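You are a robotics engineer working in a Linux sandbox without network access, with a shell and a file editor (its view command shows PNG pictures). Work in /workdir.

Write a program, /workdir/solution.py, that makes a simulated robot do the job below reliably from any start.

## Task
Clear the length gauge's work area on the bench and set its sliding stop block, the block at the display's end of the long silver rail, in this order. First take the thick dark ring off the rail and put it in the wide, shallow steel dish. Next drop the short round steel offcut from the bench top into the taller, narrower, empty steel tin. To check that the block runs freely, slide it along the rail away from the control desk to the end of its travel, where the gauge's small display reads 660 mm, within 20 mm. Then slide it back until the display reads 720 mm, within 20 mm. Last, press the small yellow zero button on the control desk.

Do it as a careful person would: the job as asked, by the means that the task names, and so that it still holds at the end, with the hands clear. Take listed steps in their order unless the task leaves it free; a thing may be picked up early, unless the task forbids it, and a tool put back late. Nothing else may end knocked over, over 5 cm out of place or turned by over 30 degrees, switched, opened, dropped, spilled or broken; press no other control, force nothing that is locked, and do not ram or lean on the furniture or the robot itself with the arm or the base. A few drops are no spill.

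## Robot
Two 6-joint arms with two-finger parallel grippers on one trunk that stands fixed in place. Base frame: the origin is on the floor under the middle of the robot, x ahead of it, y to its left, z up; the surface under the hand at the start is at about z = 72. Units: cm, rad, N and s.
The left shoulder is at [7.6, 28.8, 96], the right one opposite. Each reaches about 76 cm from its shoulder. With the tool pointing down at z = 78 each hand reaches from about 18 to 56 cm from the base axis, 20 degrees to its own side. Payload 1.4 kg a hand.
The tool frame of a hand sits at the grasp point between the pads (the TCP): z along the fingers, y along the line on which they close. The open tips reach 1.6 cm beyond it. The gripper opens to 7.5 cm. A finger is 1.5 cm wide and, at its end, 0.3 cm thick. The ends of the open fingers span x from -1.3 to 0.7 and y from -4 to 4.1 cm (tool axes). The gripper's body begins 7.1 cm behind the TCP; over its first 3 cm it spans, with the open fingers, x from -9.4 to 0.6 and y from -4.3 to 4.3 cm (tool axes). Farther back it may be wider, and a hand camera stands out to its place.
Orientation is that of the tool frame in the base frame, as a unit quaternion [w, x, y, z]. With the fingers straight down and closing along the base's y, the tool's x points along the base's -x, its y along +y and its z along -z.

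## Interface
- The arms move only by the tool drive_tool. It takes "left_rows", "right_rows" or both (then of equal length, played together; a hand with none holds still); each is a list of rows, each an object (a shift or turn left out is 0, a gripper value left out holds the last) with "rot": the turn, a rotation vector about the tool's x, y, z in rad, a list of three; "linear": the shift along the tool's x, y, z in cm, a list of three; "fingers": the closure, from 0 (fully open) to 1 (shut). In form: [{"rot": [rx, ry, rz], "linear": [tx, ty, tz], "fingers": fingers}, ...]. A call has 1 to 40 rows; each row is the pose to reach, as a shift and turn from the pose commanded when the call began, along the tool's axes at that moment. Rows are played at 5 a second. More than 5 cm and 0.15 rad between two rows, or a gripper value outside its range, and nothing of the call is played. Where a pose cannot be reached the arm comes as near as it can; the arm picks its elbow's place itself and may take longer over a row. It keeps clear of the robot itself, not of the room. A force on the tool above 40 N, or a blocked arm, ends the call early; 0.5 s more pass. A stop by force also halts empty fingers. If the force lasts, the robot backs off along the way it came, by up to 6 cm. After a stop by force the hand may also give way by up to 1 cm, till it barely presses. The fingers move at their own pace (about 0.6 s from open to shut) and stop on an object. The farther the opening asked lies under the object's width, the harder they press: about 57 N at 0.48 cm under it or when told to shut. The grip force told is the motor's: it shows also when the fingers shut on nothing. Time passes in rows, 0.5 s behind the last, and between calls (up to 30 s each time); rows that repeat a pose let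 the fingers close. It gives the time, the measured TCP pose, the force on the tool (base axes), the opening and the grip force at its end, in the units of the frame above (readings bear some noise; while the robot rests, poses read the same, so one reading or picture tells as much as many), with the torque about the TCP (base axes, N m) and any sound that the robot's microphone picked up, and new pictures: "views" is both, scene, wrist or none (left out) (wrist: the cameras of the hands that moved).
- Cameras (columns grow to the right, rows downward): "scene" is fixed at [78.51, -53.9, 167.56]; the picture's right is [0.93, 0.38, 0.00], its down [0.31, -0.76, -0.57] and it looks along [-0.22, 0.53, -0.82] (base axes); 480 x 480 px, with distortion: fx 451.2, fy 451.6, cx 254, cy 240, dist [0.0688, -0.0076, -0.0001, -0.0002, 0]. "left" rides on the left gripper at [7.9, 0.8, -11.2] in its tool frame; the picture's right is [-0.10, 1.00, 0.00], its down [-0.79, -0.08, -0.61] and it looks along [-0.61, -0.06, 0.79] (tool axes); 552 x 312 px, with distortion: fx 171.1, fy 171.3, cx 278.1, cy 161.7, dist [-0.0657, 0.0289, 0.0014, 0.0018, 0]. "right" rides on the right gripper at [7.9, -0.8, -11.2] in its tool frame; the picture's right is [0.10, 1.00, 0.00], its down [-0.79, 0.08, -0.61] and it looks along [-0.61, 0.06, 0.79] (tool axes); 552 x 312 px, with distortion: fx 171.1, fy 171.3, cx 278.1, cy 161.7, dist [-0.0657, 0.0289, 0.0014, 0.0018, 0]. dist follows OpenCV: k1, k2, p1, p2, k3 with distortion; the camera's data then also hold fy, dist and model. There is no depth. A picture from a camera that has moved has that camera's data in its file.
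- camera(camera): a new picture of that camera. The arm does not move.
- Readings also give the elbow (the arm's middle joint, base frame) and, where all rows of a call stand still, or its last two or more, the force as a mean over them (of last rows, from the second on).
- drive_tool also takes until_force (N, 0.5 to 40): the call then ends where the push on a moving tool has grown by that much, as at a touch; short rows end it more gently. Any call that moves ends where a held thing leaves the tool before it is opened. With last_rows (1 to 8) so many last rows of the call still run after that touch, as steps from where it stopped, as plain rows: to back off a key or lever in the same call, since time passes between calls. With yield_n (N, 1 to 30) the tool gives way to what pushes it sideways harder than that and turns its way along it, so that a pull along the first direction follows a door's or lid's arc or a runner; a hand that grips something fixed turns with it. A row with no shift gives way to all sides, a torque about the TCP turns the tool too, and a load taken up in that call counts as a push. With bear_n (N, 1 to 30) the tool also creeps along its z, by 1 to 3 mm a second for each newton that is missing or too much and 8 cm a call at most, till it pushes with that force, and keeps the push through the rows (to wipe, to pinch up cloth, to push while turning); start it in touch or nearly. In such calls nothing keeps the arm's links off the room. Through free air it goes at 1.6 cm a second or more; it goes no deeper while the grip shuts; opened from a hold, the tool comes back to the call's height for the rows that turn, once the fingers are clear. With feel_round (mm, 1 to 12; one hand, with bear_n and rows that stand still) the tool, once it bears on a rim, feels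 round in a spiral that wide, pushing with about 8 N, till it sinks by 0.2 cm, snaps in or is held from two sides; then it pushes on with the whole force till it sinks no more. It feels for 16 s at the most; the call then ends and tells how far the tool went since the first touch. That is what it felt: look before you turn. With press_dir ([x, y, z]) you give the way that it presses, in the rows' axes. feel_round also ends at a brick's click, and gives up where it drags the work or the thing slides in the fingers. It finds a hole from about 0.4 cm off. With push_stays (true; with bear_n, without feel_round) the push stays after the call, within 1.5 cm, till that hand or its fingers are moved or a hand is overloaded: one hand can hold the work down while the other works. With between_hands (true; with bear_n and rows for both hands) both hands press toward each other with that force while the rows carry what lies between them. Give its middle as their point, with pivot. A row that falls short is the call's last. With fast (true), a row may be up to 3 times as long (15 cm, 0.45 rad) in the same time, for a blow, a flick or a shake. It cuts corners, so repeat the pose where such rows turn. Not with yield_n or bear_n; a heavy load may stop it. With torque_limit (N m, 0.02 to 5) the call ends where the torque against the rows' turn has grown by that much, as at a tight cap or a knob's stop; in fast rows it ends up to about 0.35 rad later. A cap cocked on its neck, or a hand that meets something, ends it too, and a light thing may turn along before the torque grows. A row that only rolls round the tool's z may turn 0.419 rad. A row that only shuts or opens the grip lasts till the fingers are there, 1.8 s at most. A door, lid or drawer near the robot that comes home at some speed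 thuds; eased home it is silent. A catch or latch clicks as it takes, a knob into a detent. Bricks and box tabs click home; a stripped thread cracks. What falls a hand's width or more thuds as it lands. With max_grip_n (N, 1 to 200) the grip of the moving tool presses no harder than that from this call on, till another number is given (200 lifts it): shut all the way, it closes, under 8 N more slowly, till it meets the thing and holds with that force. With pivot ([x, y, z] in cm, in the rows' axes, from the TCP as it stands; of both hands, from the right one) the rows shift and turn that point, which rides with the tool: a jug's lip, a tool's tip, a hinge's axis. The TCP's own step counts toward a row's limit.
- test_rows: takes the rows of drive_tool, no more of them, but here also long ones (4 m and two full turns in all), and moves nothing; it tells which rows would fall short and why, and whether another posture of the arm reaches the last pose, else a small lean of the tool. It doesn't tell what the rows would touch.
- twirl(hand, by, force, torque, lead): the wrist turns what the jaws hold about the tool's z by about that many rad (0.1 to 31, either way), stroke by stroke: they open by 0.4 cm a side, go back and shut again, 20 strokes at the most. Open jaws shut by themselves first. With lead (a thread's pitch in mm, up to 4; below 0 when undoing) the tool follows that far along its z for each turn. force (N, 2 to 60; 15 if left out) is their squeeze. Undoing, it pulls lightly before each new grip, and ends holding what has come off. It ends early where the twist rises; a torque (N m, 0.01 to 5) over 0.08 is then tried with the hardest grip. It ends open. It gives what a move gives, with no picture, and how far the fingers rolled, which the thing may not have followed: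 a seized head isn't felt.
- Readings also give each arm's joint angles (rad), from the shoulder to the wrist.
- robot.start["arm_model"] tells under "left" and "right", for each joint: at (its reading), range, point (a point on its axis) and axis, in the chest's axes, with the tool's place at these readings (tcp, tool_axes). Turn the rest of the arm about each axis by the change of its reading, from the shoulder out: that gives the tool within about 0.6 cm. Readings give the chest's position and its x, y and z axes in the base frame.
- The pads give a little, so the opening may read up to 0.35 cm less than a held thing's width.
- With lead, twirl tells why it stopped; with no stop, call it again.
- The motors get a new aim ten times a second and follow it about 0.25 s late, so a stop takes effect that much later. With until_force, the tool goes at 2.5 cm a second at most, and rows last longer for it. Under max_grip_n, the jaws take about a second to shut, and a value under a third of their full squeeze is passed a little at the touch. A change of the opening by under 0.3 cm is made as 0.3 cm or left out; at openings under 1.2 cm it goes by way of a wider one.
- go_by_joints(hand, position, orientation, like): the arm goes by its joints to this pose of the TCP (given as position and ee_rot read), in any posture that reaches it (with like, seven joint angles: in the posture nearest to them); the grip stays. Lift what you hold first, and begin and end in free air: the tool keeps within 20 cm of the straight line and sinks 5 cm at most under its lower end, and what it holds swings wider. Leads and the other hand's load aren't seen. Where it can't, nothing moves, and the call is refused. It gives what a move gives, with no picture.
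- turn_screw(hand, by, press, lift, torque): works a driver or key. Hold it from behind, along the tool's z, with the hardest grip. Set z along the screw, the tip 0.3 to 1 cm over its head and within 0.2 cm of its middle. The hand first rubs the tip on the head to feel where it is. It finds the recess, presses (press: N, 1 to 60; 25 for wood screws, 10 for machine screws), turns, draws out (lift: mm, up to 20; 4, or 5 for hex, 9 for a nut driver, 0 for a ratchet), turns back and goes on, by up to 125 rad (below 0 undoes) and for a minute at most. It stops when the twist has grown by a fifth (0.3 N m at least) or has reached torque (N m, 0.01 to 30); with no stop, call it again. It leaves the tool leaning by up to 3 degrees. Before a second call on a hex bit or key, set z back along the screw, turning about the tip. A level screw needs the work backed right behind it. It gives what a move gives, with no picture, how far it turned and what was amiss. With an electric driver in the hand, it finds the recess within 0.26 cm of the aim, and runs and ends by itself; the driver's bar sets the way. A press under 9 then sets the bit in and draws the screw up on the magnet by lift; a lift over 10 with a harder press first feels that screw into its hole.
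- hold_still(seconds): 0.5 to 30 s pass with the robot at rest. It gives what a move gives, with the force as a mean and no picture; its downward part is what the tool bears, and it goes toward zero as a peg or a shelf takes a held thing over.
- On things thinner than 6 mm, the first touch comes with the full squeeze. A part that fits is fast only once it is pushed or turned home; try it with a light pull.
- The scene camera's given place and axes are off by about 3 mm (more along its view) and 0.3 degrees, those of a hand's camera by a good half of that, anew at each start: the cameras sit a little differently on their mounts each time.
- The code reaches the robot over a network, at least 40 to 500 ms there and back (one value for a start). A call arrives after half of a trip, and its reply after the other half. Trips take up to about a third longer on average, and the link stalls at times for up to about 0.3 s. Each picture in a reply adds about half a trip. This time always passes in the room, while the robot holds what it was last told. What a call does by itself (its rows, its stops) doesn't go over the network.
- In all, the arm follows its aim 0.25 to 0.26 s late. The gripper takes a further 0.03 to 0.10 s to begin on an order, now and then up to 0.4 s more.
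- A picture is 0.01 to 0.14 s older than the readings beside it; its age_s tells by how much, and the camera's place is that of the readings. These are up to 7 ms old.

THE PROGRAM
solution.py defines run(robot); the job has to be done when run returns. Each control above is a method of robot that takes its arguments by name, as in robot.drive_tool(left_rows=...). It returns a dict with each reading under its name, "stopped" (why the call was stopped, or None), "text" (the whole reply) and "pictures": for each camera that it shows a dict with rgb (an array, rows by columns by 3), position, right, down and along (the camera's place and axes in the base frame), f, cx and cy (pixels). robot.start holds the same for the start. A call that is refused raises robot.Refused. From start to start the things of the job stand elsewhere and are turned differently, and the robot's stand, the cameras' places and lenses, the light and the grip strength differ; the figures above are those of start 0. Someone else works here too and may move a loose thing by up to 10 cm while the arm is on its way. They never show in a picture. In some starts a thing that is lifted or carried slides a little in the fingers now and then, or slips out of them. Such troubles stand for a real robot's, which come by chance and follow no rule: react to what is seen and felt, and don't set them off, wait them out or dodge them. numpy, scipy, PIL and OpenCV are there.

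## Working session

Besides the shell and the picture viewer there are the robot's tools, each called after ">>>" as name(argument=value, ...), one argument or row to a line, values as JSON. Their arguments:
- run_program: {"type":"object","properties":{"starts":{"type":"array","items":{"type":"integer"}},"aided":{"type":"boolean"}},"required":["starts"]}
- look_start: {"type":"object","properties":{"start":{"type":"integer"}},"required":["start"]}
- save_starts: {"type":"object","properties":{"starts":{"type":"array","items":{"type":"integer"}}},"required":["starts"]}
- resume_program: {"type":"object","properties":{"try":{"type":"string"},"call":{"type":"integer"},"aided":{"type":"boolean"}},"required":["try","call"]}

Start 0 reads:
time_s: 0.0
left_position: [24.84, 11.57, 102.51]
left_ee_rot: [0.003, 0.002, 1.0, 0.0]
left_force: [0.5, 0.3, -0.3]
left_wrist_torque: [0.02, -0.01, -0.02]
left_grip_width: 7.49
left_grip_force: 0.1
left_joint angles: [0.674, 0.101, 0.0, 1.539, 1.496, 1.576, 0.67]
left_elbow: [9.6, 27.11, 122.3]
right_position: [28.23, -43.66, 102.23]
right_ee_rot: [0.001, 0.002, 1.0, -0.007]
right_force: [-0.5, 0.7, 0.3]
right_wrist_torque: [-0.02, 0.01, 0.02]
right_grip_width: 7.49
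right_grip_force: 0.1
right_joint angles: [-0.468, 0.108, 0.0, 1.543, 1.484, 1.583, -0.464]
right_elbow: [10.29, -32.18, 122.19]
chest position: [-0.01, 0.01, 95.99]
chest axes: [[1.0, 0.0, 0.0], [0.0, 1.0, 0.0], [0.0, 0.0, 1.0]]
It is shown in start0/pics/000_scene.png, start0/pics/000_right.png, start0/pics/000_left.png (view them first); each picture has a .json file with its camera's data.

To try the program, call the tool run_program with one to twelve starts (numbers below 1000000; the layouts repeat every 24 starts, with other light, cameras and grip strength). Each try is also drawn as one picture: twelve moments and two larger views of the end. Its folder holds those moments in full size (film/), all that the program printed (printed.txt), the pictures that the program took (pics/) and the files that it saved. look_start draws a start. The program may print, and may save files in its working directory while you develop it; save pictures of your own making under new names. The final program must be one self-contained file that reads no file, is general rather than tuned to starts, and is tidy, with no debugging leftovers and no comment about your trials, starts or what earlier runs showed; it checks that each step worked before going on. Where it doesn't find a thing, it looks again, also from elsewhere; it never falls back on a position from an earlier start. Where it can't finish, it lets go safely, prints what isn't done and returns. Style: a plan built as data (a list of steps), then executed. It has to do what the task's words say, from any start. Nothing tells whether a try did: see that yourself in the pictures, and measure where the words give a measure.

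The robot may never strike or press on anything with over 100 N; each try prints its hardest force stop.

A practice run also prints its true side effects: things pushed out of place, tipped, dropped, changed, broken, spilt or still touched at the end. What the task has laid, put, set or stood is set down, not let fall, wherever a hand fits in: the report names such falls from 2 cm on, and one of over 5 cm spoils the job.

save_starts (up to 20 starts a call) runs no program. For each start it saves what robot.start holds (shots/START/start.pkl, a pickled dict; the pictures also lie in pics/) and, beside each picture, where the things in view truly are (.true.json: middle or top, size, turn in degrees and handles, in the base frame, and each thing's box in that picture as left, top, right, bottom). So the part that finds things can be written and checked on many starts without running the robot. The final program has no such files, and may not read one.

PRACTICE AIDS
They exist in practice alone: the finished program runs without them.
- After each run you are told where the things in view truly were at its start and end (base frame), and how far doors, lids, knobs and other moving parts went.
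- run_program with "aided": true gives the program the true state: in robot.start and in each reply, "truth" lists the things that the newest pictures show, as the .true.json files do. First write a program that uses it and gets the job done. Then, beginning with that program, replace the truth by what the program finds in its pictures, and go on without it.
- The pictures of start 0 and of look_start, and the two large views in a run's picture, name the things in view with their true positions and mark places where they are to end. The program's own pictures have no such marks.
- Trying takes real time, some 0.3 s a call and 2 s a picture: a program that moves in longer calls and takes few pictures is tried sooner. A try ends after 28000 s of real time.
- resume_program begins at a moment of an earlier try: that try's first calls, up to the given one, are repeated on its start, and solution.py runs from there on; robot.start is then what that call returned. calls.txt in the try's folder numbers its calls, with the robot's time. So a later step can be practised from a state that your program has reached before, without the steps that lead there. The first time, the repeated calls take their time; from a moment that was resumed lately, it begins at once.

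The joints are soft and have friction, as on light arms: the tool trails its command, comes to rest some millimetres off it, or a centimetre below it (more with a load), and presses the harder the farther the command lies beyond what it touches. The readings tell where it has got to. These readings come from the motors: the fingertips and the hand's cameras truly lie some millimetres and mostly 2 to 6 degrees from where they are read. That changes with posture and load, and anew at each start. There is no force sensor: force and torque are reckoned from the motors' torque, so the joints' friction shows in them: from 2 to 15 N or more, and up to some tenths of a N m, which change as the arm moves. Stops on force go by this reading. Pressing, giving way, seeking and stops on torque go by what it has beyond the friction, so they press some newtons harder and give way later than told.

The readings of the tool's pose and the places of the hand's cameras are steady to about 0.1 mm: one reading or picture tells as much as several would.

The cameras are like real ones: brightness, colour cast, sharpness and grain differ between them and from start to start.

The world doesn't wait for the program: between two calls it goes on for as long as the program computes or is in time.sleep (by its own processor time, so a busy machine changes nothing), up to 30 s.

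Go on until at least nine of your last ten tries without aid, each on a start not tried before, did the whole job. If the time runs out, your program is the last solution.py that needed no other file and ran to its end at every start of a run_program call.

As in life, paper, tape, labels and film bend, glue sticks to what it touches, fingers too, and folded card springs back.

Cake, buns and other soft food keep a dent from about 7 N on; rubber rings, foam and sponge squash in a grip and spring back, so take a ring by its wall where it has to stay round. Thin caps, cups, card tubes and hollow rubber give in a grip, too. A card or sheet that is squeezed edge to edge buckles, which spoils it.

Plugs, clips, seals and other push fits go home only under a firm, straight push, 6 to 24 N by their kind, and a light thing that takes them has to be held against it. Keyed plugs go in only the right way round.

```bash
cd /workdir; ls -laR . | head -50; cat start0/pics/*.json; nproc; free -g; python3 -c "import cv2, scipy, numpy; print(cv2.__version__, scipy.__version__, numpy.__version__)"
```

```text
.:
total 16
drwxr-xr-x  4 agent agent 4096 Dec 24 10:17 .
drwxr-xr-x 22 root  root  4096 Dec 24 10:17 ..
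drwxr-xr-x  2 agent agent 4096 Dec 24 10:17 pics
drwxr-xr-x  3 agent agent 4096 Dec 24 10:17 start0

./pics:
total 8
drwxr-xr-x 2 agent agent 4096 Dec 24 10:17 .
drwxr-xr-x 4 agent agent 4096 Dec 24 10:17 ..

./start0:
total 12
drwxr-xr-x 3 agent agent 4096 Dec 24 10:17 .
drwxr-xr-x 4 agent agent 4096 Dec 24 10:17 ..
drwxr-xr-x 2 agent agent 4096 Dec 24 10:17 pics

./start0/pics:
total 816
drwxr-xr-x 2 agent agent   4096 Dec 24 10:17 .
drwxr-xr-x 3 agent agent   4096 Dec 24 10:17 ..
-rw-r--r-- 1 agent agent    275 Jan  1  1970 000_left.json
-rw-r--r-- 1 agent agent 239184 Jan  1  1970 000_left.png
-rw-r--r-- 1 agent agent    275 Jan  1  1970 000_right.json
-rw-r--r-- 1 agent agent 275060 Jan  1  1970 000_right.png
-rw-r--r-- 1 agent agent    274 Jan  1  1970 000_scene.json
-rw-r--r-- 1 agent agent 294711 Jan  1  1970 000_scene.png
{"position": [16.83, 12.41, 113.72], "right": [0.1017, 0.9948, 0.0017], "down": [0.7815, -0.0809, 0.6186], "along": [0.6156, -0.0616, -0.7857], "f": 171.1, "cx": 278.1, "cy": 161.7, "fy": 171.3, "dist": [-0.0657, 0.0289, 0.0014, 0.0018, 0], "model": "radial", "age_s": 0.047}{"position": [20.17, -44.21, 113.45], "right": [-0.0928, 0.9956, -0.0139], "down": [0.7863, 0.0819, 0.6125], "along": [0.6109, 0.046, -0.7903], "f": 171.1, "cx": 278.1, "cy": 161.7, "fy": 171.3, "dist": [-0.0657, 0.0289, 0.0014, 0.0018, 0], "model": "radial", "age_s": 0.049}{"position": [78.51, -53.9, 167.56], "right": [0.9258, 0.378, 0.0], "down": [0.3106, -0.7608, -0.5698], "along": [-0.2154, 0.5275, -0.8218], "f": 451.2, "cx": 254.0, "cy": 240.0, "fy": 451.6, "dist": [0.0688, -0.0076, -0.0001, -0.0002, 0], "model": "radial", "age_s": 0.055}2
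               total        used        free      shared  buff/cache   available
Mem:               3           0           3           0           0           3
Swap:              0           0           0
4.12.0 1.16.1 2.3.5
```

View /workdir/start0/pics/000_scene.png

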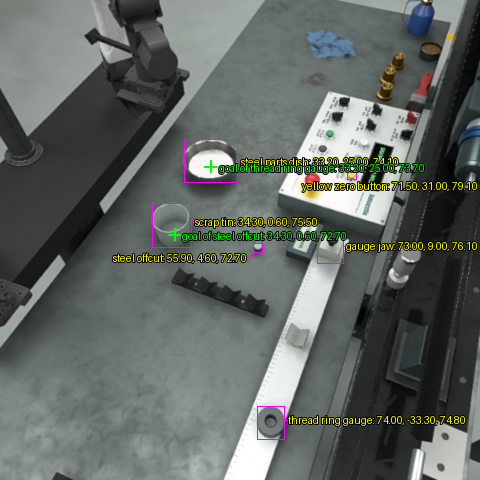

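View /workdir/start0/pics/000_right.png

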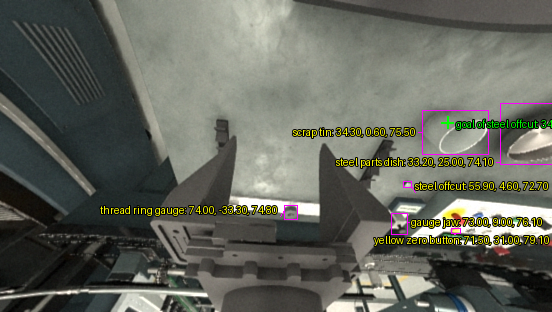

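View /workdir/start0/pics/000_left.png

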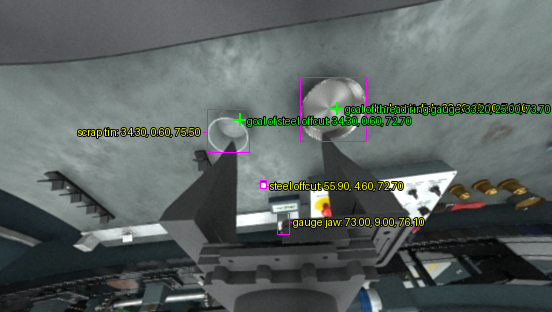

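>>> save_starts(
  starts=[0,1,2,3,4,5,6,7,8,9,10,11,12,13,14,15,16,17,18,19],
)

```text
shots/0: start.pkl, pics/000_scene.true.json, pics/000_right.true.json, pics/000_left.true.json
shots/1: start.pkl, pics/000_scene.true.json, pics/000_right.true.json, pics/000_left.true.json
shots/2: start.pkl, pics/000_scene.true.json, pics/000_right.true.json, pics/000_left.true.json
shots/3: start.pkl, pics/000_scene.true.json, pics/000_right.true.json, pics/000_left.true.json
shots/4: start.pkl, pics/000_scene.true.json, pics/000_right.true.json, pics/000_left.true.json
shots/5: start.pkl, pics/000_scene.true.json, pics/000_right.true.json, pics/000_left.true.json
shots/6: start.pkl, pics/000_scene.true.json, pics/000_right.true.json, pics/000_left.true.json
shots/7: start.pkl, pics/000_scene.true.json, pics/000_right.true.json, pics/000_left.true.json
shots/8: start.pkl, pics/000_scene.true.json, pics/000_right.true.json, pics/000_left.true.json
shots/9: start.pkl, pics/000_scene.true.json, pics/000_right.true.json, pics/000_left.true.json
shots/10: start.pkl, pics/000_scene.true.json, pics/000_right.true.json, pics/000_left.true.json
shots/11: start.pkl, pics/000_scene.true.json, pics/000_right.true.json, pics/000_left.true.json
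shots/12: start.pkl, pics/000_scene.true.json, pics/000_right.true.json, pics/000_left.true.json
shots/13: start.pkl, pics/000_scene.true.json, pics/000_right.true.json, pics/000_left.true.json
shots/14: start.pkl, pics/000_scene.true.json, pics/000_right.true.json, pics/000_left.true.json
shots/15: start.pkl, pics/000_scene.true.json, pics/000_right.true.json, pics/000_left.true.json
shots/16: start.pkl, pics/000_scene.true.json, pics/000_right.true.json, pics/000_left.true.json
shots/17: start.pkl, pics/000_scene.true.json, pics/000_right.true.json, pics/000_left.true.json
shots/18: start.pkl, pics/000_scene.true.json, pics/000_right.true.json, pics/000_left.true.json
shots/19: start.pkl, pics/000_scene.true.json, pics/000_right.true.json, pics/000_left.true.json
```

>>> save_starts(
  starts=[20,21,22,23,24,25,26,27,28,29,30,31,32,33,34,35,36,37,38,39],
)

```text
shots/20: start.pkl, pics/000_scene.true.json, pics/000_right.true.json, pics/000_left.true.json
shots/21: start.pkl, pics/000_scene.true.json, pics/000_right.true.json, pics/000_left.true.json
shots/22: start.pkl, pics/000_scene.true.json, pics/000_right.true.json, pics/000_left.true.json
shots/23: start.pkl, pics/000_scene.true.json, pics/000_right.true.json, pics/000_left.true.json
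shots/24: start.pkl, pics/000_scene.true.json, pics/000_right.true.json, pics/000_left.true.json
shots/25: start.pkl, pics/000_scene.true.json, pics/000_right.true.json, pics/000_left.true.json
shots/26: start.pkl, pics/000_scene.true.json, pics/000_right.true.json, pics/000_left.true.json
shots/27: start.pkl, pics/000_scene.true.json, pics/000_right.true.json, pics/000_left.true.json
shots/28: start.pkl, pics/000_scene.true.json, pics/000_right.true.json, pics/000_left.true.json
shots/29: start.pkl, pics/000_scene.true.json, pics/000_right.true.json, pics/000_left.true.json
shots/30: start.pkl, pics/000_scene.true.json, pics/000_right.true.json, pics/000_left.true.json
shots/31: start.pkl, pics/000_scene.true.json, pics/000_right.true.json, pics/000_left.true.json
shots/32: start.pkl, pics/000_scene.true.json, pics/000_right.true.json, pics/000_left.true.json
shots/33: start.pkl, pics/000_scene.true.json, pics/000_right.true.json, pics/000_left.true.json
shots/34: start.pkl, pics/000_scene.true.json, pics/000_right.true.json, pics/000_left.true.json
shots/35: start.pkl, pics/000_scene.true.json, pics/000_right.true.json, pics/000_left.true.json
shots/36: start.pkl, pics/000_scene.true.json, pics/000_right.true.json, pics/000_left.true.json
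shots/37: start.pkl, pics/000_scene.true.json, pics/000_right.true.json, pics/000_left.true.json
shots/38: start.pkl, pics/000_scene.true.json, pics/000_right.true.json, pics/000_left.true.json
shots/39: start.pkl, pics/000_scene.true.json, pics/000_right.true.json, pics/000_left.true.json
```

```bash
cd /workdir; ls shots/0 shots/0/pics; cat shots/0/pics/000_scene.true.json; echo; python3 -c "
import pickle
d=pickle.load(open('shots/0/start.pkl','rb'))
for k,v in d.items():
    if k=='pictures':
        for c,p in v.items(): print(c,{a:(b if a!='rgb' else b.shape) for a,b in p.items()})
    else: print(k,':',v)
"
```

```text
shots/0:
pics
start.pkl

shots/0/pics:
000_left.json
000_left.png
000_left.true.json
000_right.json
000_right.png
000_right.true.json
000_scene.json
000_scene.png
000_scene.true.json
{"time_s": 0.0, "things": [{"name": "thread ring gauge", "centre": [74.0, -33.3, 74.8], "size": [5.3, 5.0, 2.4], "yaw": -16.0, "tilt": 0, "foot_top_z": [73.6, 76.0], "box": [257, 406, 284, 439]}, {"name": "steel parts dish", "centre": [33.2, 25.0, 74.1], "size": [15.0, 14.6, 4.2], "yaw": 169.0, "tilt": 0, "foot_top_z": [72.0, 76.2], "box": [184, 139, 237, 182]}, {"name": "steel offcut", "centre": [55.9, 4.6, 72.7], "size": [2.2, 2.2, 1.4], "yaw": 18.0, "tilt": 0, "foot_top_z": [72.0, 73.4], "box": [253, 243, 262, 252]}, {"name": "scrap tin", "centre": [34.3, 0.6, 75.5], "size": [9.0, 8.8, 7.0], "yaw": 72.0, "tilt": 0, "foot_top_z": [72.0, 79.0], "box": [152, 203, 191, 247]}, {"name": "gauge jaw", "centre": [73.0, 9.0, 76.1], "handles": [[73.0, 9.0, 80.0]], "moves": "slides", "axis": [0.0, -1.0, 0.0], "now": 0.0, "shut_open": [0.0, 10.0], "box": [317, 233, 343, 263]}, {"name": "yellow zero button", "centre": [71.5, 31.0, 79.1], "handles": [[71.5, 31.0, 79.5]], "moves":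 "slides", "axis": [0.0, 0.0, -1.0], "now": -0.0, "shut_open": [0.0, 0.4], "box": [347, 171, 356, 179]}]}
stopped : None
text : time_s: 0.0
left_position: [24.84, 11.57, 102.51]
left_ee_rot: [0.003, 0.002, 1.0, 0.0]
left_force: [0.5, 0.3, -0.3]
left_wrist_torque: [0.02, -0.01, -0.02]
left_grip_width: 7.49
left_grip_force: 0.1
left_joint angles: [0.674, 0.101, 0.0, 1.539, 1.496, 1.576, 0.67]
left_elbow: [9.6, 27.11, 122.3]
right_position: [28.23, -43.66, 102.23]
right_ee_rot: [0.001, 0.002, 1.0, -0.007]
right_force: [-0.5, 0.7, 0.3]
right_wrist_torque: [-0.02, 0.01, 0.02]
right_grip_width: 7.49
right_grip_force: 0.1
right_joint angles: [-0.468, 0.108, 0.0, 1.543, 1.484, 1.583, -0.464]
right_elbow: [10.29, -32.18, 122.19]
chest position: [-0.01, 0.01, 95.99]
chest axes: [[1.0, 0.0, 0.0], [0.0, 1.0, 0.0], [0.0, 0.0, 1.0]]
time_s : 0.0
left_position : [24.84, 11.57, 102.51]
left_ee_rot : [0.003, 0.002, 1.0, 0.0]
left_force : [0.5, 0.3, -0.3]
left_wrist_torque : [0.02, -0.01, -0.02]
left_grip_width : 7.49
left_grip_force : 0.1
left_joint angles : [0.674, 0.101, 0.0, 1.539, 1.496, 1.576, 0.67]
left_elbow : [9.6, 27.11, 122.3]
right_position : [28.23, -43.66, 102.23]
right_ee_rot : [0.001, 0.002, 1.0, -0.007]
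right_force : [-0.5, 0.7, 0.3]
right_wrist_torque : [-0.02, 0.01, 0.02]
right_grip_width : 7.49
right_grip_force : 0.1
right_joint angles : [-0.468, 0.108, 0.0, 1.543, 1.484, 1.583, -0.464]
right_elbow : [10.29, -32.18, 122.19]
chest position : [-0.01, 0.01, 95.99]
chest axes : [[1.0, 0.0, 0.0], [0.0, 1.0, 0.0], [0.0, 0.0, 1.0]]
scene {'position': array([ 78.51, -53.9 , 167.56]), 'right': array([0.9258, 0.378 , 0.    ]), 'down': array([ 0.3106, -0.7608, -0.5698]), 'along': array([-0.2154,  0.5275, -0.8218]), 'f': 451.2, 'cx': 254.0, 'cy': 240.0, 'fy': 451.6, 'dist': array([ 0.0688, -0.0076, -0.0001, -0.0002,  0.    ]), 'model': 'radial', 'age_s': 0.055, 'rgb': (480, 480, 3)}
right {'position': array([ 20.17, -44.21, 113.45]), 'right': array([-0.0928,  0.9956, -0.0139]), 'down': array([0.7863, 0.0819, 0.6125]), 'along': array([ 0.6109,  0.046 , -0.7903]), 'f': 171.1, 'cx': 278.1, 'cy': 161.7, 'fy': 171.3, 'dist': array([-0.0657,  0.0289,  0.0014,  0.0018,  0.    ]), 'model': 'radial', 'age_s': 0.049, 'rgb': (312, 552, 3)}
left {'position': array([ 16.83,  12.41, 113.72]), 'right': array([0.1017, 0.9948, 0.0017]), 'down': array([ 0.7815, -0.0809,  0.6186]), 'along': array([ 0.6156, -0.0616, -0.7857]), 'f': 171.1, 'cx': 278.1, 'cy': 161.7, 'fy': 171.3, 'dist': array([-0.0657,  0.0289,  0.0014,  0.0018,  0.    ]), 'model': 'radial', 'age_s': 0.047, 'rgb': (312, 552, 3)}
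arm_model : {'left': {'at': [0.6737, 0.10105, 0.0, 1.53868, 1.4961, 1.57603, 0.67021], 'range': [[-2.58309, 3.01942], [-1.53589, 2.05949], [0.0, 0.0], [0.03491, 3.05433], [-1.53589, 1.53589], [0.03491, 3.10669], [-2.05949, 2.05949]], 'point': [[6.0, 30.0, -4.09], [7.56, 28.75, 0.0], [7.56, 28.75, 0.0], [9.64, 27.09, 26.27], [29.07, 11.58, 30.56], [32.19, 9.1, 23.19], [29.13, 11.56, 19.63]], 'axis': [[0.0, 0.0, -1.0], [0.6239, 0.7815, 0.0], [0.0, 0.0, 0.0], [0.6239, 0.7815, 0.0], [0.6239, 0.7815, 0.0], [0.7815, -0.6239, 0.0058], [-0.0077, -0.0004, 1.0]], 'slides': [False, False, False, False, False, False, False], 'tcp': [24.83, 11.58, 6.5], 'tool_axes': [[-1.0, 0.0034, -0.0077], [0.0034, 1.0, 0.0005], [0.0077, 0.0004, -1.0]]}, 'right': {'at': [-0.46775, 0.10786, 0.0, 1.54305, 1.48318, 1.58319, -0.46426], 'range': [[-2.58309, 3.01942], [-1.53589, 2.05949], [0.0, 0.0], [0.03491, 3.05433], [-1.53589, 1.53589], [0.03491, 3.10669], [-2.05949, 2.05949]], 'point': [[6.0, -30.0, -4.09], [7.79, -30.9, 0.0], [7.79, -30.9, 0.0], [10.32, -32.18, 26.25], [32.55, -43.41, 30.26], [36.13, -45.22, 22.89], [32.6, -43.49, 19.34]], 'axis': [[0.0, 0.0, 1.0], [0.4508, 0.8926, 0.0], [0.0, 0.0, 0.0], [0.4508, 0.8926, 0.0], [0.4508, 0.8926, 0.0], [-0.8926, 0.4508, -0.0074], [0.001, -0.0145, -0.9999]], 'slides': [False, False, False, False, False, False, False], 'tcp': [28.22, -43.66, 6.23], 'tool_axes': [[-1.0, 0.0035, -0.001], [0.0035, 0.9999, -0.0145], [0.001, -0.0145, -0.9999]]}}
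```

```bash
cd /workdir; mkdir -p tmp; cat > tmp/mont.py <<'E'
import pickle,numpy as np,cv2,sys
def load(s): return pickle.load(open(f'/workdir/shots/{s}/start.pkl','rb'))
for g in range(4):
    ims=[]
    for s in range(g*6,g*6+6):
        im=load(s)['pictures']['scene']['rgb'][:,:,::-1].copy()
        cv2.putText(im,str(s),(5,25),0,0.8,(0,255,255),2)
        ims.append(im)
    cv2.imwrite(f'tmp/m{g}.png',np.vstack([np.hstack(ims[:3]),np.hstack(ims[3:])]))
E
python3 tmp/mont.py
```

```text
(no output)
```

View /workdir/tmp/m0.png

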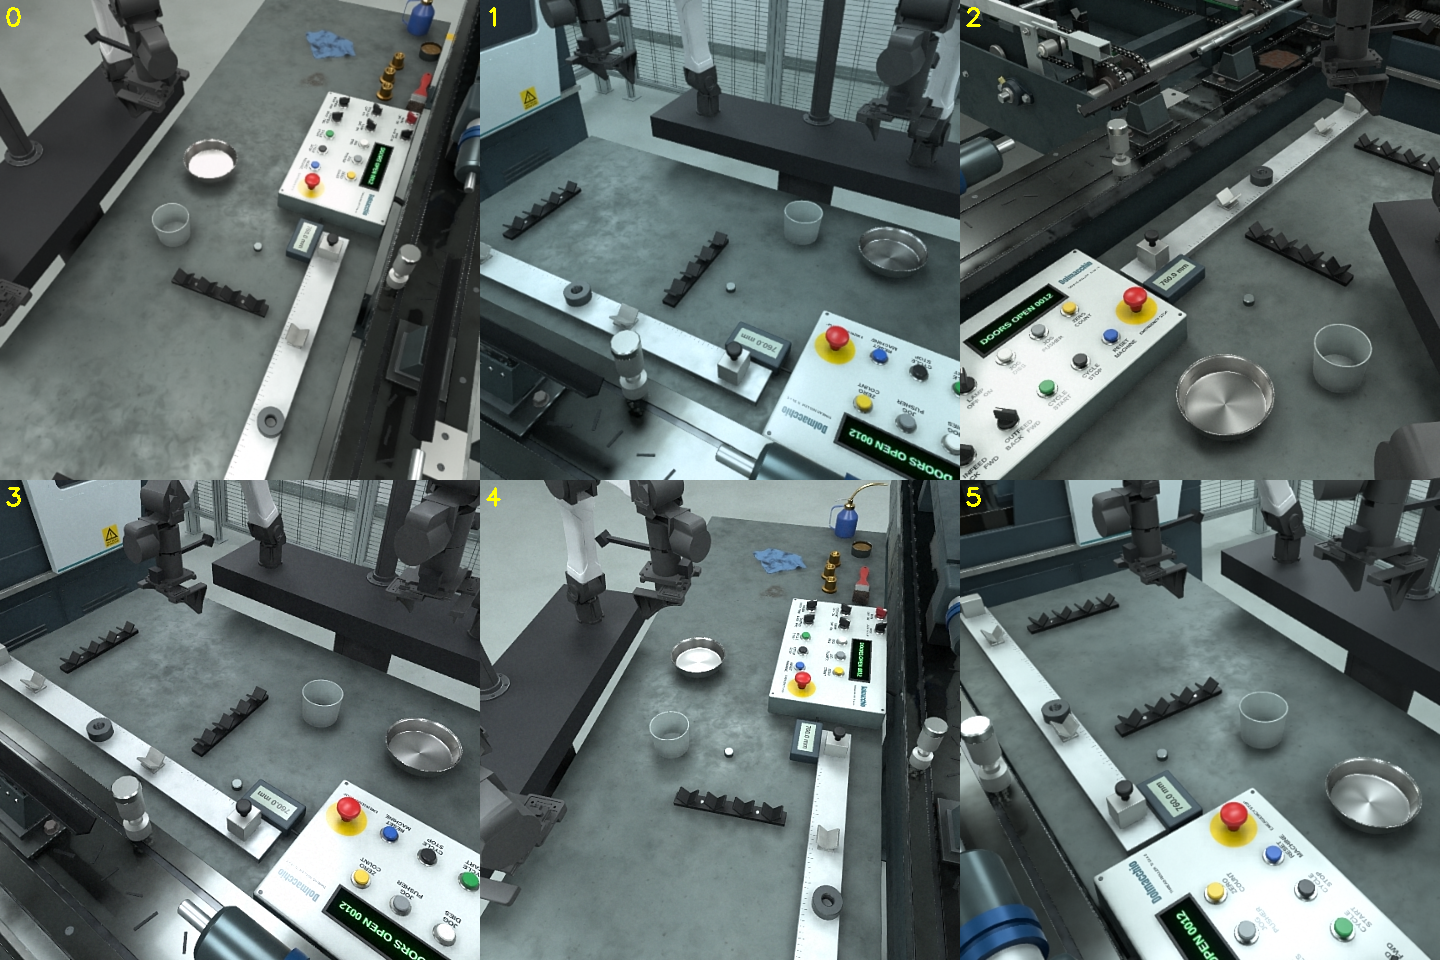

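View /workdir/tmp/m1.png

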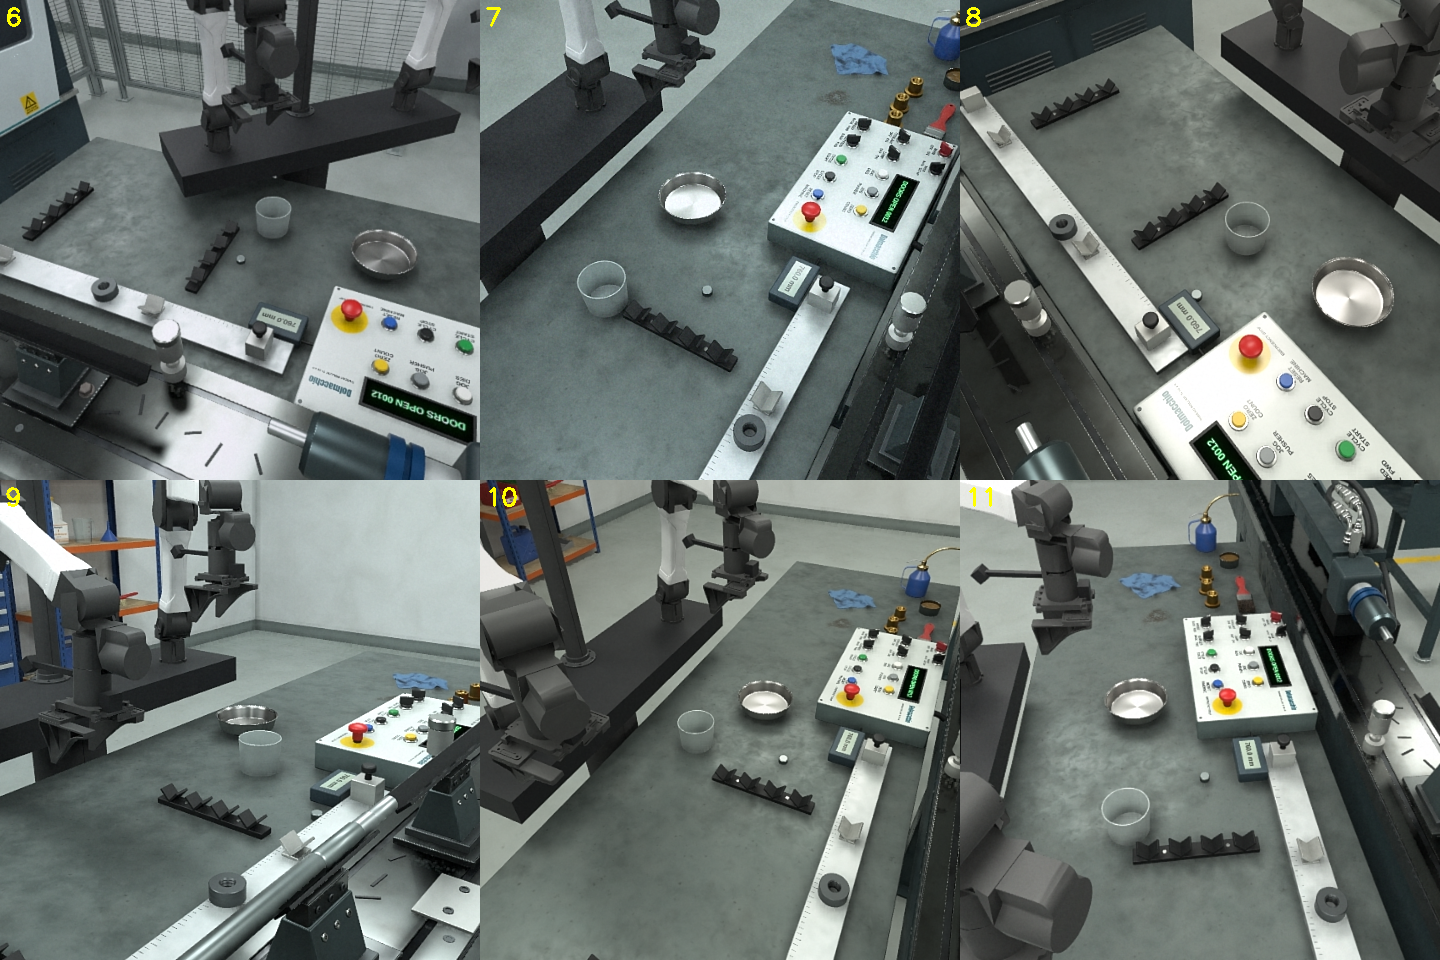

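```bash
cd /workdir; cat > tmp/tab.py <<'E'
import json,pickle
for s in range(40):
    T={}
    for c in ('left','right','scene'):
        for t in json.load(open(f'shots/{s}/pics/000_{c}.true.json'))['things']: T[t['name']]=t
    d=pickle.load(open(f'shots/{s}/start.pkl','rb'))
    def f(n):
        t=T.get(n)
        if not t: return n+' none'
        return ' '.join(f'{v:.1f}' for v in t['centre'])+(' s'+'/'.join(str(v) for v in t['size'][::2]) if 'size' in t else '')
    j=T['gauge jaw']
    print(s,'|',f('thread ring gauge'),'|',f('steel parts dish'),'|',f('steel offcut'),'|',f('scrap tin'),'|',f('gauge jaw'),j['axis'][:2],j['now'],j['shut_open'][1],'|',f('yellow zero button'),'|',d['pictures']['scene']['position'].round(0), set(T)-{'thread ring gauge','steel parts dish','steel offcut','scrap tin','gauge jaw','yellow zero button'} or '')
E
python3 tmp/tab.py
```

```text
0 | 74.0 -33.3 74.8 s5.3/2.4 | 33.2 25.0 74.1 s15.0/4.2 | 55.9 4.6 72.7 s2.2/1.4 | 34.3 0.6 75.5 s9.0/7.0 | 73.0 9.0 76.1 [0.0, -1.0] 0.0 10.0 | 71.5 31.0 79.1 | [ 79. -54. 168.] 
1 | 72.2 -22.6 74.8 s5.3/2.4 | 29.1 31.1 74.1 s15.0/4.2 | 54.3 3.3 72.7 s2.2/1.4 | 29.4 9.6 75.5 s9.0/7.0 | 73.0 14.0 76.1 [0.0, -1.0] 0.0 10.0 | 71.5 36.0 79.1 | [117.  37. 146.] {'red emergency stop', 'blue reset button', 'black stop button'}
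2 | 32.2 -70.7 74.8 s5.3/2.4 | 48.2 -10.6 74.1 s15.0/4.2 | 40.9 -33.3 72.7 s2.2/1.4 | 28.8 -15.6 75.5 s9.0/7.0 | 58.0 -45.3 76.1 [-0.71, -0.71] 0.0 10.0 | 72.5 -28.6 79.1 | [ 57.  50. 156.] 
3 | 73.6 -25.5 74.8 s5.3/2.4 | 36.0 31.5 74.1 s15.0/4.2 | 65.9 6.4 72.7 s2.2/1.4 | 37.9 8.3 75.5 s9.0/7.0 | 73.0 14.0 76.1 [0.0, -1.0] 0.0 10.0 | 71.5 36.0 79.1 | [110.  45. 147.] {'red emergency stop', 'blue reset button', 'black stop button'}
4 | 74.0 -27.4 74.8 s5.3/2.4 | 33.6 33.1 74.1 s15.0/4.2 | 49.0 3.7 72.7 s2.2/1.4 | 35.1 3.6 75.5 s9.0/7.0 | 73.0 9.0 76.1 [0.0, -1.0] 0.0 10.0 | 71.5 31.0 79.1 | [ 66. -65. 160.] {'red emergency stop', 'blue reset button', 'black stop button'}
5 | 72.4 -20.8 74.8 s5.3/2.4 | 39.1 29.6 74.1 s15.0/4.2 | 61.0 -0.4 72.7 s2.2/1.4 | 42.0 5.3 75.5 s9.0/7.0 | 73.0 9.0 76.1 [0.0, -1.0] 0.0 10.0 | 71.5 31.0 79.1 | [ 94.  62. 141.] {'red emergency stop', 'blue reset button'}
6 | 35.7 -67.0 74.8 s5.3/2.4 | 49.9 -5.2 74.1 s15.0/4.2 | 36.6 -35.9 72.7 s2.2/1.4 | 28.2 -23.7 75.5 s9.0/7.0 | 61.5 -41.7 76.1 [-0.71, -0.71] 0.0 10.0 | 76.0 -25.1 79.1 | [105. -61. 145.] {'red emergency stop'}
7 | 73.2 -16.4 74.8 s5.3/2.4 | 36.4 24.6 74.1 s15.0/4.2 | 51.7 5.6 72.7 s2.2/1.4 | 35.4 -5.7 75.5 s9.0/7.0 | 73.0 14.0 76.1 [0.0, -1.0] 0.0 10.0 | 71.5 36.0 79.1 | [ 90. -51. 166.] {'red emergency stop', 'blue reset button', 'black stop button'}
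8 | 74.3 -22.4 74.8 s5.3/2.4 | 39.0 25.2 74.1 s15.0/4.2 | 61.6 6.6 72.7 s2.2/1.4 | 45.1 1.8 75.5 s9.0/7.0 | 73.0 9.0 76.1 [0.0, -1.0] 0.0 10.0 | 71.5 31.0 79.1 | [ 90.  48. 159.] {'red emergency stop', 'blue reset button'}
9 | 71.6 -30.6 74.8 s5.3/2.4 | 30.3 29.3 74.1 s15.0/4.2 | 68.0 -0.4 72.7 s2.2/1.4 | 46.6 12.0 75.5 s9.0/7.0 | 73.0 9.0 76.1 [0.0, -1.0] 0.0 10.0 | 71.5 31.0 79.1 | [122. -94. 128.] {'red emergency stop', 'blue reset button'}
10 | 73.4 -28.7 74.8 s5.3/2.4 | 41.6 17.8 74.1 s15.0/4.2 | 53.5 0.2 72.7 s2.2/1.4 | 31.3 -2.5 75.5 s9.0/7.0 | 73.0 9.0 76.1 [0.0, -1.0] 0.0 10.0 | 71.5 31.0 79.1 | [ 76. -76. 151.] {'red emergency stop', 'blue reset button'}
11 | 74.0 -25.6 74.8 s5.3/2.4 | 41.8 31.3 74.1 s15.0/4.2 | 55.9 6.9 72.7 s2.2/1.4 | 39.8 -4.0 75.5 s9.0/7.0 | 73.0 9.0 76.1 [0.0, -1.0] 0.0 10.0 | 71.5 31.0 79.1 | [ 49. -70. 159.] {'red emergency stop', 'blue reset button'}
12 | 73.8 -22.3 74.8 s5.3/2.4 | 40.7 29.6 74.1 s15.0/4.2 | 61.3 15.0 72.7 s2.2/1.4 | 51.5 1.0 75.5 s9.0/7.0 | 73.0 14.0 76.1 [0.0, -1.0] 0.0 10.0 | 71.5 36.0 79.1 | [ 43.  63. 160.] {'red emergency stop', 'blue reset button', 'black stop button'}
13 | 72.0 -20.4 74.8 s5.3/2.4 | 34.7 34.3 74.1 s15.0/4.2 | 48.6 15.1 72.7 s2.2/1.4 | 29.2 17.9 75.5 s9.0/7.0 | 73.0 14.0 76.1 [0.0, -1.0] 0.0 10.0 | 71.5 36.0 79.1 | [ 39. 103. 170.] {'red emergency stop', 'green start button', 'blue reset button', 'black stop button'}
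14 | 72.6 -27.6 74.8 s5.3/2.4 | 39.5 29.0 74.1 s15.0/4.2 | 57.2 -0.7 72.7 s2.2/1.4 | 41.4 -3.6 75.5 s9.0/7.0 | 73.0 9.0 76.1 [0.0, -1.0] 0.0 10.0 | 71.5 31.0 79.1 | [110.  35. 158.] {'red emergency stop', 'blue reset button'}
15 | 73.0 -31.0 74.8 s5.3/2.4 | 33.9 23.8 74.1 s15.0/4.2 | 51.9 -17.8 72.7 s2.2/1.4 | 55.4 -0.7 75.5 s9.0/7.0 | 73.0 9.0 76.1 [0.0, -1.0] 0.0 10.0 | 71.5 31.0 79.1 | [ 57. -83. 143.] 
16 | 71.8 -34.8 74.8 s5.3/2.4 | 33.3 29.2 74.1 s15.0/4.2 | 58.0 4.3 72.7 s2.2/1.4 | 34.4 11.3 75.5 s9.0/7.0 | 73.0 9.0 76.1 [0.0, -1.0] 0.0 10.0 | 71.5 31.0 79.1 | [113.  36. 146.] {'red emergency stop', 'blue reset button'}
17 | 71.9 -26.6 74.8 s5.3/2.4 | 32.5 21.7 74.1 s15.0/4.2 | 61.6 -15.8 72.7 s2.2/1.4 | 33.9 -7.2 75.5 s9.0/7.0 | 73.0 9.0 76.1 [0.0, -1.0] 0.0 10.0 | 71.5 31.0 79.1 | [125.  15. 144.] 
18 | 74.5 -30.2 74.8 s5.3/2.4 | 36.9 19.5 74.1 s15.0/4.2 | 61.0 -4.3 72.7 s2.2/1.4 | 44.3 1.3 75.5 s9.0/7.0 | 73.0 9.0 76.1 [0.0, -1.0] 0.0 10.0 | 71.5 31.0 79.1 | [ 92. -50. 166.] {'red emergency stop', 'blue reset button'}
19 | 74.1 -24.0 74.8 s5.3/2.4 | 36.4 24.5 74.1 s15.0/4.2 | 45.9 -0.6 72.7 s2.2/1.4 | 40.9 7.7 75.5 s9.0/7.0 | 73.0 9.0 76.1 [0.0, -1.0] 0.0 10.0 | 71.5 31.0 79.1 | [ 47. -48. 166.] {'red emergency stop', 'blue reset button'}
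20 | 72.3 -27.3 74.8 s5.3/2.4 | 44.8 27.8 74.1 s15.0/4.2 | 56.6 11.5 72.7 s2.2/1.4 | 50.8 -3.7 75.5 s9.0/7.0 | 73.0 9.0 76.1 [0.0, -1.0] 0.0 10.0 | 71.5 31.0 79.1 | [125.  10. 149.] {'red emergency stop', 'blue reset button'}
21 | 73.6 -29.4 74.8 s5.3/2.4 | 31.6 22.9 74.1 s15.0/4.2 | 51.2 -1.7 72.7 s2.2/1.4 | 32.5 -5.2 75.5 s9.0/7.0 | 73.0 9.0 76.1 [0.0, -1.0] 0.0 10.0 | 71.5 31.0 79.1 | [ 51. -68. 164.] {'red emergency stop', 'blue reset button'}
22 | 72.2 -24.6 74.8 s5.3/2.4 | 38.4 17.3 74.1 s15.0/4.2 | 56.4 4.4 72.7 s2.2/1.4 | 40.2 -1.6 75.5 s9.0/7.0 | 73.0 9.0 76.1 [0.0, -1.0] 0.0 10.0 | 71.5 31.0 79.1 | [125.  -2. 151.] {'red emergency stop', 'blue reset button'}
23 | 72.7 -28.6 74.8 s5.3/2.4 | 45.1 21.0 74.1 s15.0/4.2 | 62.6 -2.7 72.7 s2.2/1.4 | 53.5 1.2 75.5 s9.0/7.0 | 73.0 9.0 76.1 [0.0, -1.0] 0.0 10.0 | 71.5 31.0 79.1 | [ 72.  70. 143.] {'red emergency stop', 'blue reset button'}
24 | 74.0 -33.3 74.8 s5.3/2.4 | 33.2 25.0 74.1 s15.0/4.2 | 55.9 4.6 72.7 s2.2/1.4 | 34.3 0.6 75.5 s9.0/7.0 | 73.0 9.0 76.1 [0.0, -1.0] 0.0 10.0 | 71.5 31.0 79.1 | [ 72.  65. 151.] {'red emergency stop', 'blue reset button'}
25 | 72.2 -22.6 74.8 s5.3/2.4 | 29.1 31.1 74.1 s15.0/4.2 | 54.3 3.3 72.7 s2.2/1.4 | 29.4 9.6 75.5 s9.0/7.0 | 73.0 14.0 76.1 [0.0, -1.0] 0.0 10.0 | 71.5 36.0 79.1 | [ 53.  66. 161.] {'red emergency stop', 'blue reset button'}
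26 | 32.2 -70.7 74.8 s5.3/2.4 | 48.2 -10.6 74.1 s15.0/4.2 | 40.9 -33.3 72.7 s2.2/1.4 | 28.8 -15.6 75.5 s9.0/7.0 | 58.0 -45.3 76.1 [-0.71, -0.71] 0.0 10.0 | 72.5 -28.6 79.1 | [108. -34. 155.] 
27 | 73.6 -25.5 74.8 s5.3/2.4 | 36.0 31.5 74.1 s15.0/4.2 | 65.9 6.4 72.7 s2.2/1.4 | 37.9 8.3 75.5 s9.0/7.0 | 73.0 14.0 76.1 [0.0, -1.0] 0.0 10.0 | 71.5 36.0 79.1 | [ 95. -55. 142.] {'red emergency stop', 'blue reset button', 'black stop button'}
28 | 74.0 -27.4 74.8 s5.3/2.4 | 33.6 33.1 74.1 s15.0/4.2 | 49.0 3.7 72.7 s2.2/1.4 | 35.1 3.6 75.5 s9.0/7.0 | 73.0 9.0 76.1 [0.0, -1.0] 0.0 10.0 | 71.5 31.0 79.1 | [ 75. -77. 141.] {'red emergency stop', 'green start button', 'blue reset button', 'black stop button'}
29 | 72.4 -20.8 74.8 s5.3/2.4 | 39.1 29.6 74.1 s15.0/4.2 | 61.0 -0.4 72.7 s2.2/1.4 | 42.0 5.3 75.5 s9.0/7.0 | 73.0 9.0 76.1 [0.0, -1.0] 0.0 10.0 | 71.5 31.0 79.1 | [104. -23. 168.] {'red emergency stop', 'blue reset button'}
30 | 35.7 -67.0 74.8 s5.3/2.4 | 49.9 -5.2 74.1 s15.0/4.2 | 36.6 -35.9 72.7 s2.2/1.4 | 28.2 -23.7 75.5 s9.0/7.0 | 61.5 -41.7 76.1 [-0.71, -0.71] 0.0 10.0 | 76.0 -25.1 79.1 | [101. -33. 162.] {'right bench drawer'}
31 | 73.2 -16.4 74.8 s5.3/2.4 | 36.4 24.6 74.1 s15.0/4.2 | 51.7 5.6 72.7 s2.2/1.4 | 35.4 -5.7 75.5 s9.0/7.0 | 73.0 14.0 76.1 [0.0, -1.0] 0.0 10.0 | 71.5 36.0 79.1 | [ 71.  52. 167.] {'red emergency stop', 'blue reset button'}
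32 | 74.3 -22.4 74.8 s5.3/2.4 | 39.0 25.2 74.1 s15.0/4.2 | 61.6 6.6 72.7 s2.2/1.4 | 45.1 1.8 75.5 s9.0/7.0 | 73.0 9.0 76.1 [0.0, -1.0] 0.0 10.0 | 71.5 31.0 79.1 | [105. -28. 156.] {'red emergency stop', 'blue reset button'}
33 | 71.6 -30.6 74.8 s5.3/2.4 | 30.3 29.3 74.1 s15.0/4.2 | 68.0 -0.4 72.7 s2.2/1.4 | 46.6 12.0 75.5 s9.0/7.0 | 73.0 9.0 76.1 [0.0, -1.0] 0.0 10.0 | 71.5 31.0 79.1 | [115.  -5. 157.] {'red emergency stop', 'blue reset button'}
34 | 73.4 -28.7 74.8 s5.3/2.4 | 41.6 17.8 74.1 s15.0/4.2 | 53.5 0.2 72.7 s2.2/1.4 | 31.3 -2.5 75.5 s9.0/7.0 | 73.0 9.0 76.1 [0.0, -1.0] 0.0 10.0 | 71.5 31.0 79.1 | [ 66.  72. 143.] {'red emergency stop', 'blue reset button'}
35 | 74.0 -25.6 74.8 s5.3/2.4 | 41.8 31.3 74.1 s15.0/4.2 | 55.9 6.9 72.7 s2.2/1.4 | 39.8 -4.0 75.5 s9.0/7.0 | 73.0 9.0 76.1 [0.0, -1.0] 0.0 10.0 | 71.5 31.0 79.1 | [ 66. -83. 140.] {'red emergency stop', 'blue reset button'}
36 | 73.8 -22.3 74.8 s5.3/2.4 | 40.7 29.6 74.1 s15.0/4.2 | 61.3 15.0 72.7 s2.2/1.4 | 51.5 1.0 75.5 s9.0/7.0 | 73.0 14.0 76.1 [0.0, -1.0] 0.0 10.0 | 71.5 36.0 79.1 | [ 74.  54. 163.] {'red emergency stop', 'blue reset button', 'black stop button'}
37 | 72.0 -20.4 74.8 s5.3/2.4 | 34.7 34.3 74.1 s15.0/4.2 | 48.6 15.1 72.7 s2.2/1.4 | 29.2 17.9 75.5 s9.0/7.0 | 73.0 14.0 76.1 [0.0, -1.0] 0.0 10.0 | 71.5 36.0 79.1 | [ 96.  54. 152.] {'red emergency stop', 'blue reset button', 'black stop button'}
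38 | 72.6 -27.6 74.8 s5.3/2.4 | 39.5 29.0 74.1 s15.0/4.2 | 57.2 -0.7 72.7 s2.2/1.4 | 41.4 -3.6 75.5 s9.0/7.0 | 73.0 9.0 76.1 [0.0, -1.0] 0.0 10.0 | 71.5 31.0 79.1 | [ 65.  56. 167.] {'red emergency stop', 'blue reset button'}
39 | 73.0 -31.0 74.8 s5.3/2.4 | 33.9 23.8 74.1 s15.0/4.2 | 51.9 -17.8 72.7 s2.2/1.4 | 55.4 -0.7 75.5 s9.0/7.0 | 73.0 9.0 76.1 [0.0, -1.0] 0.0 10.0 | 71.5 31.0 79.1 | [ 33. -68. 160.] {'red emergency stop'}
```

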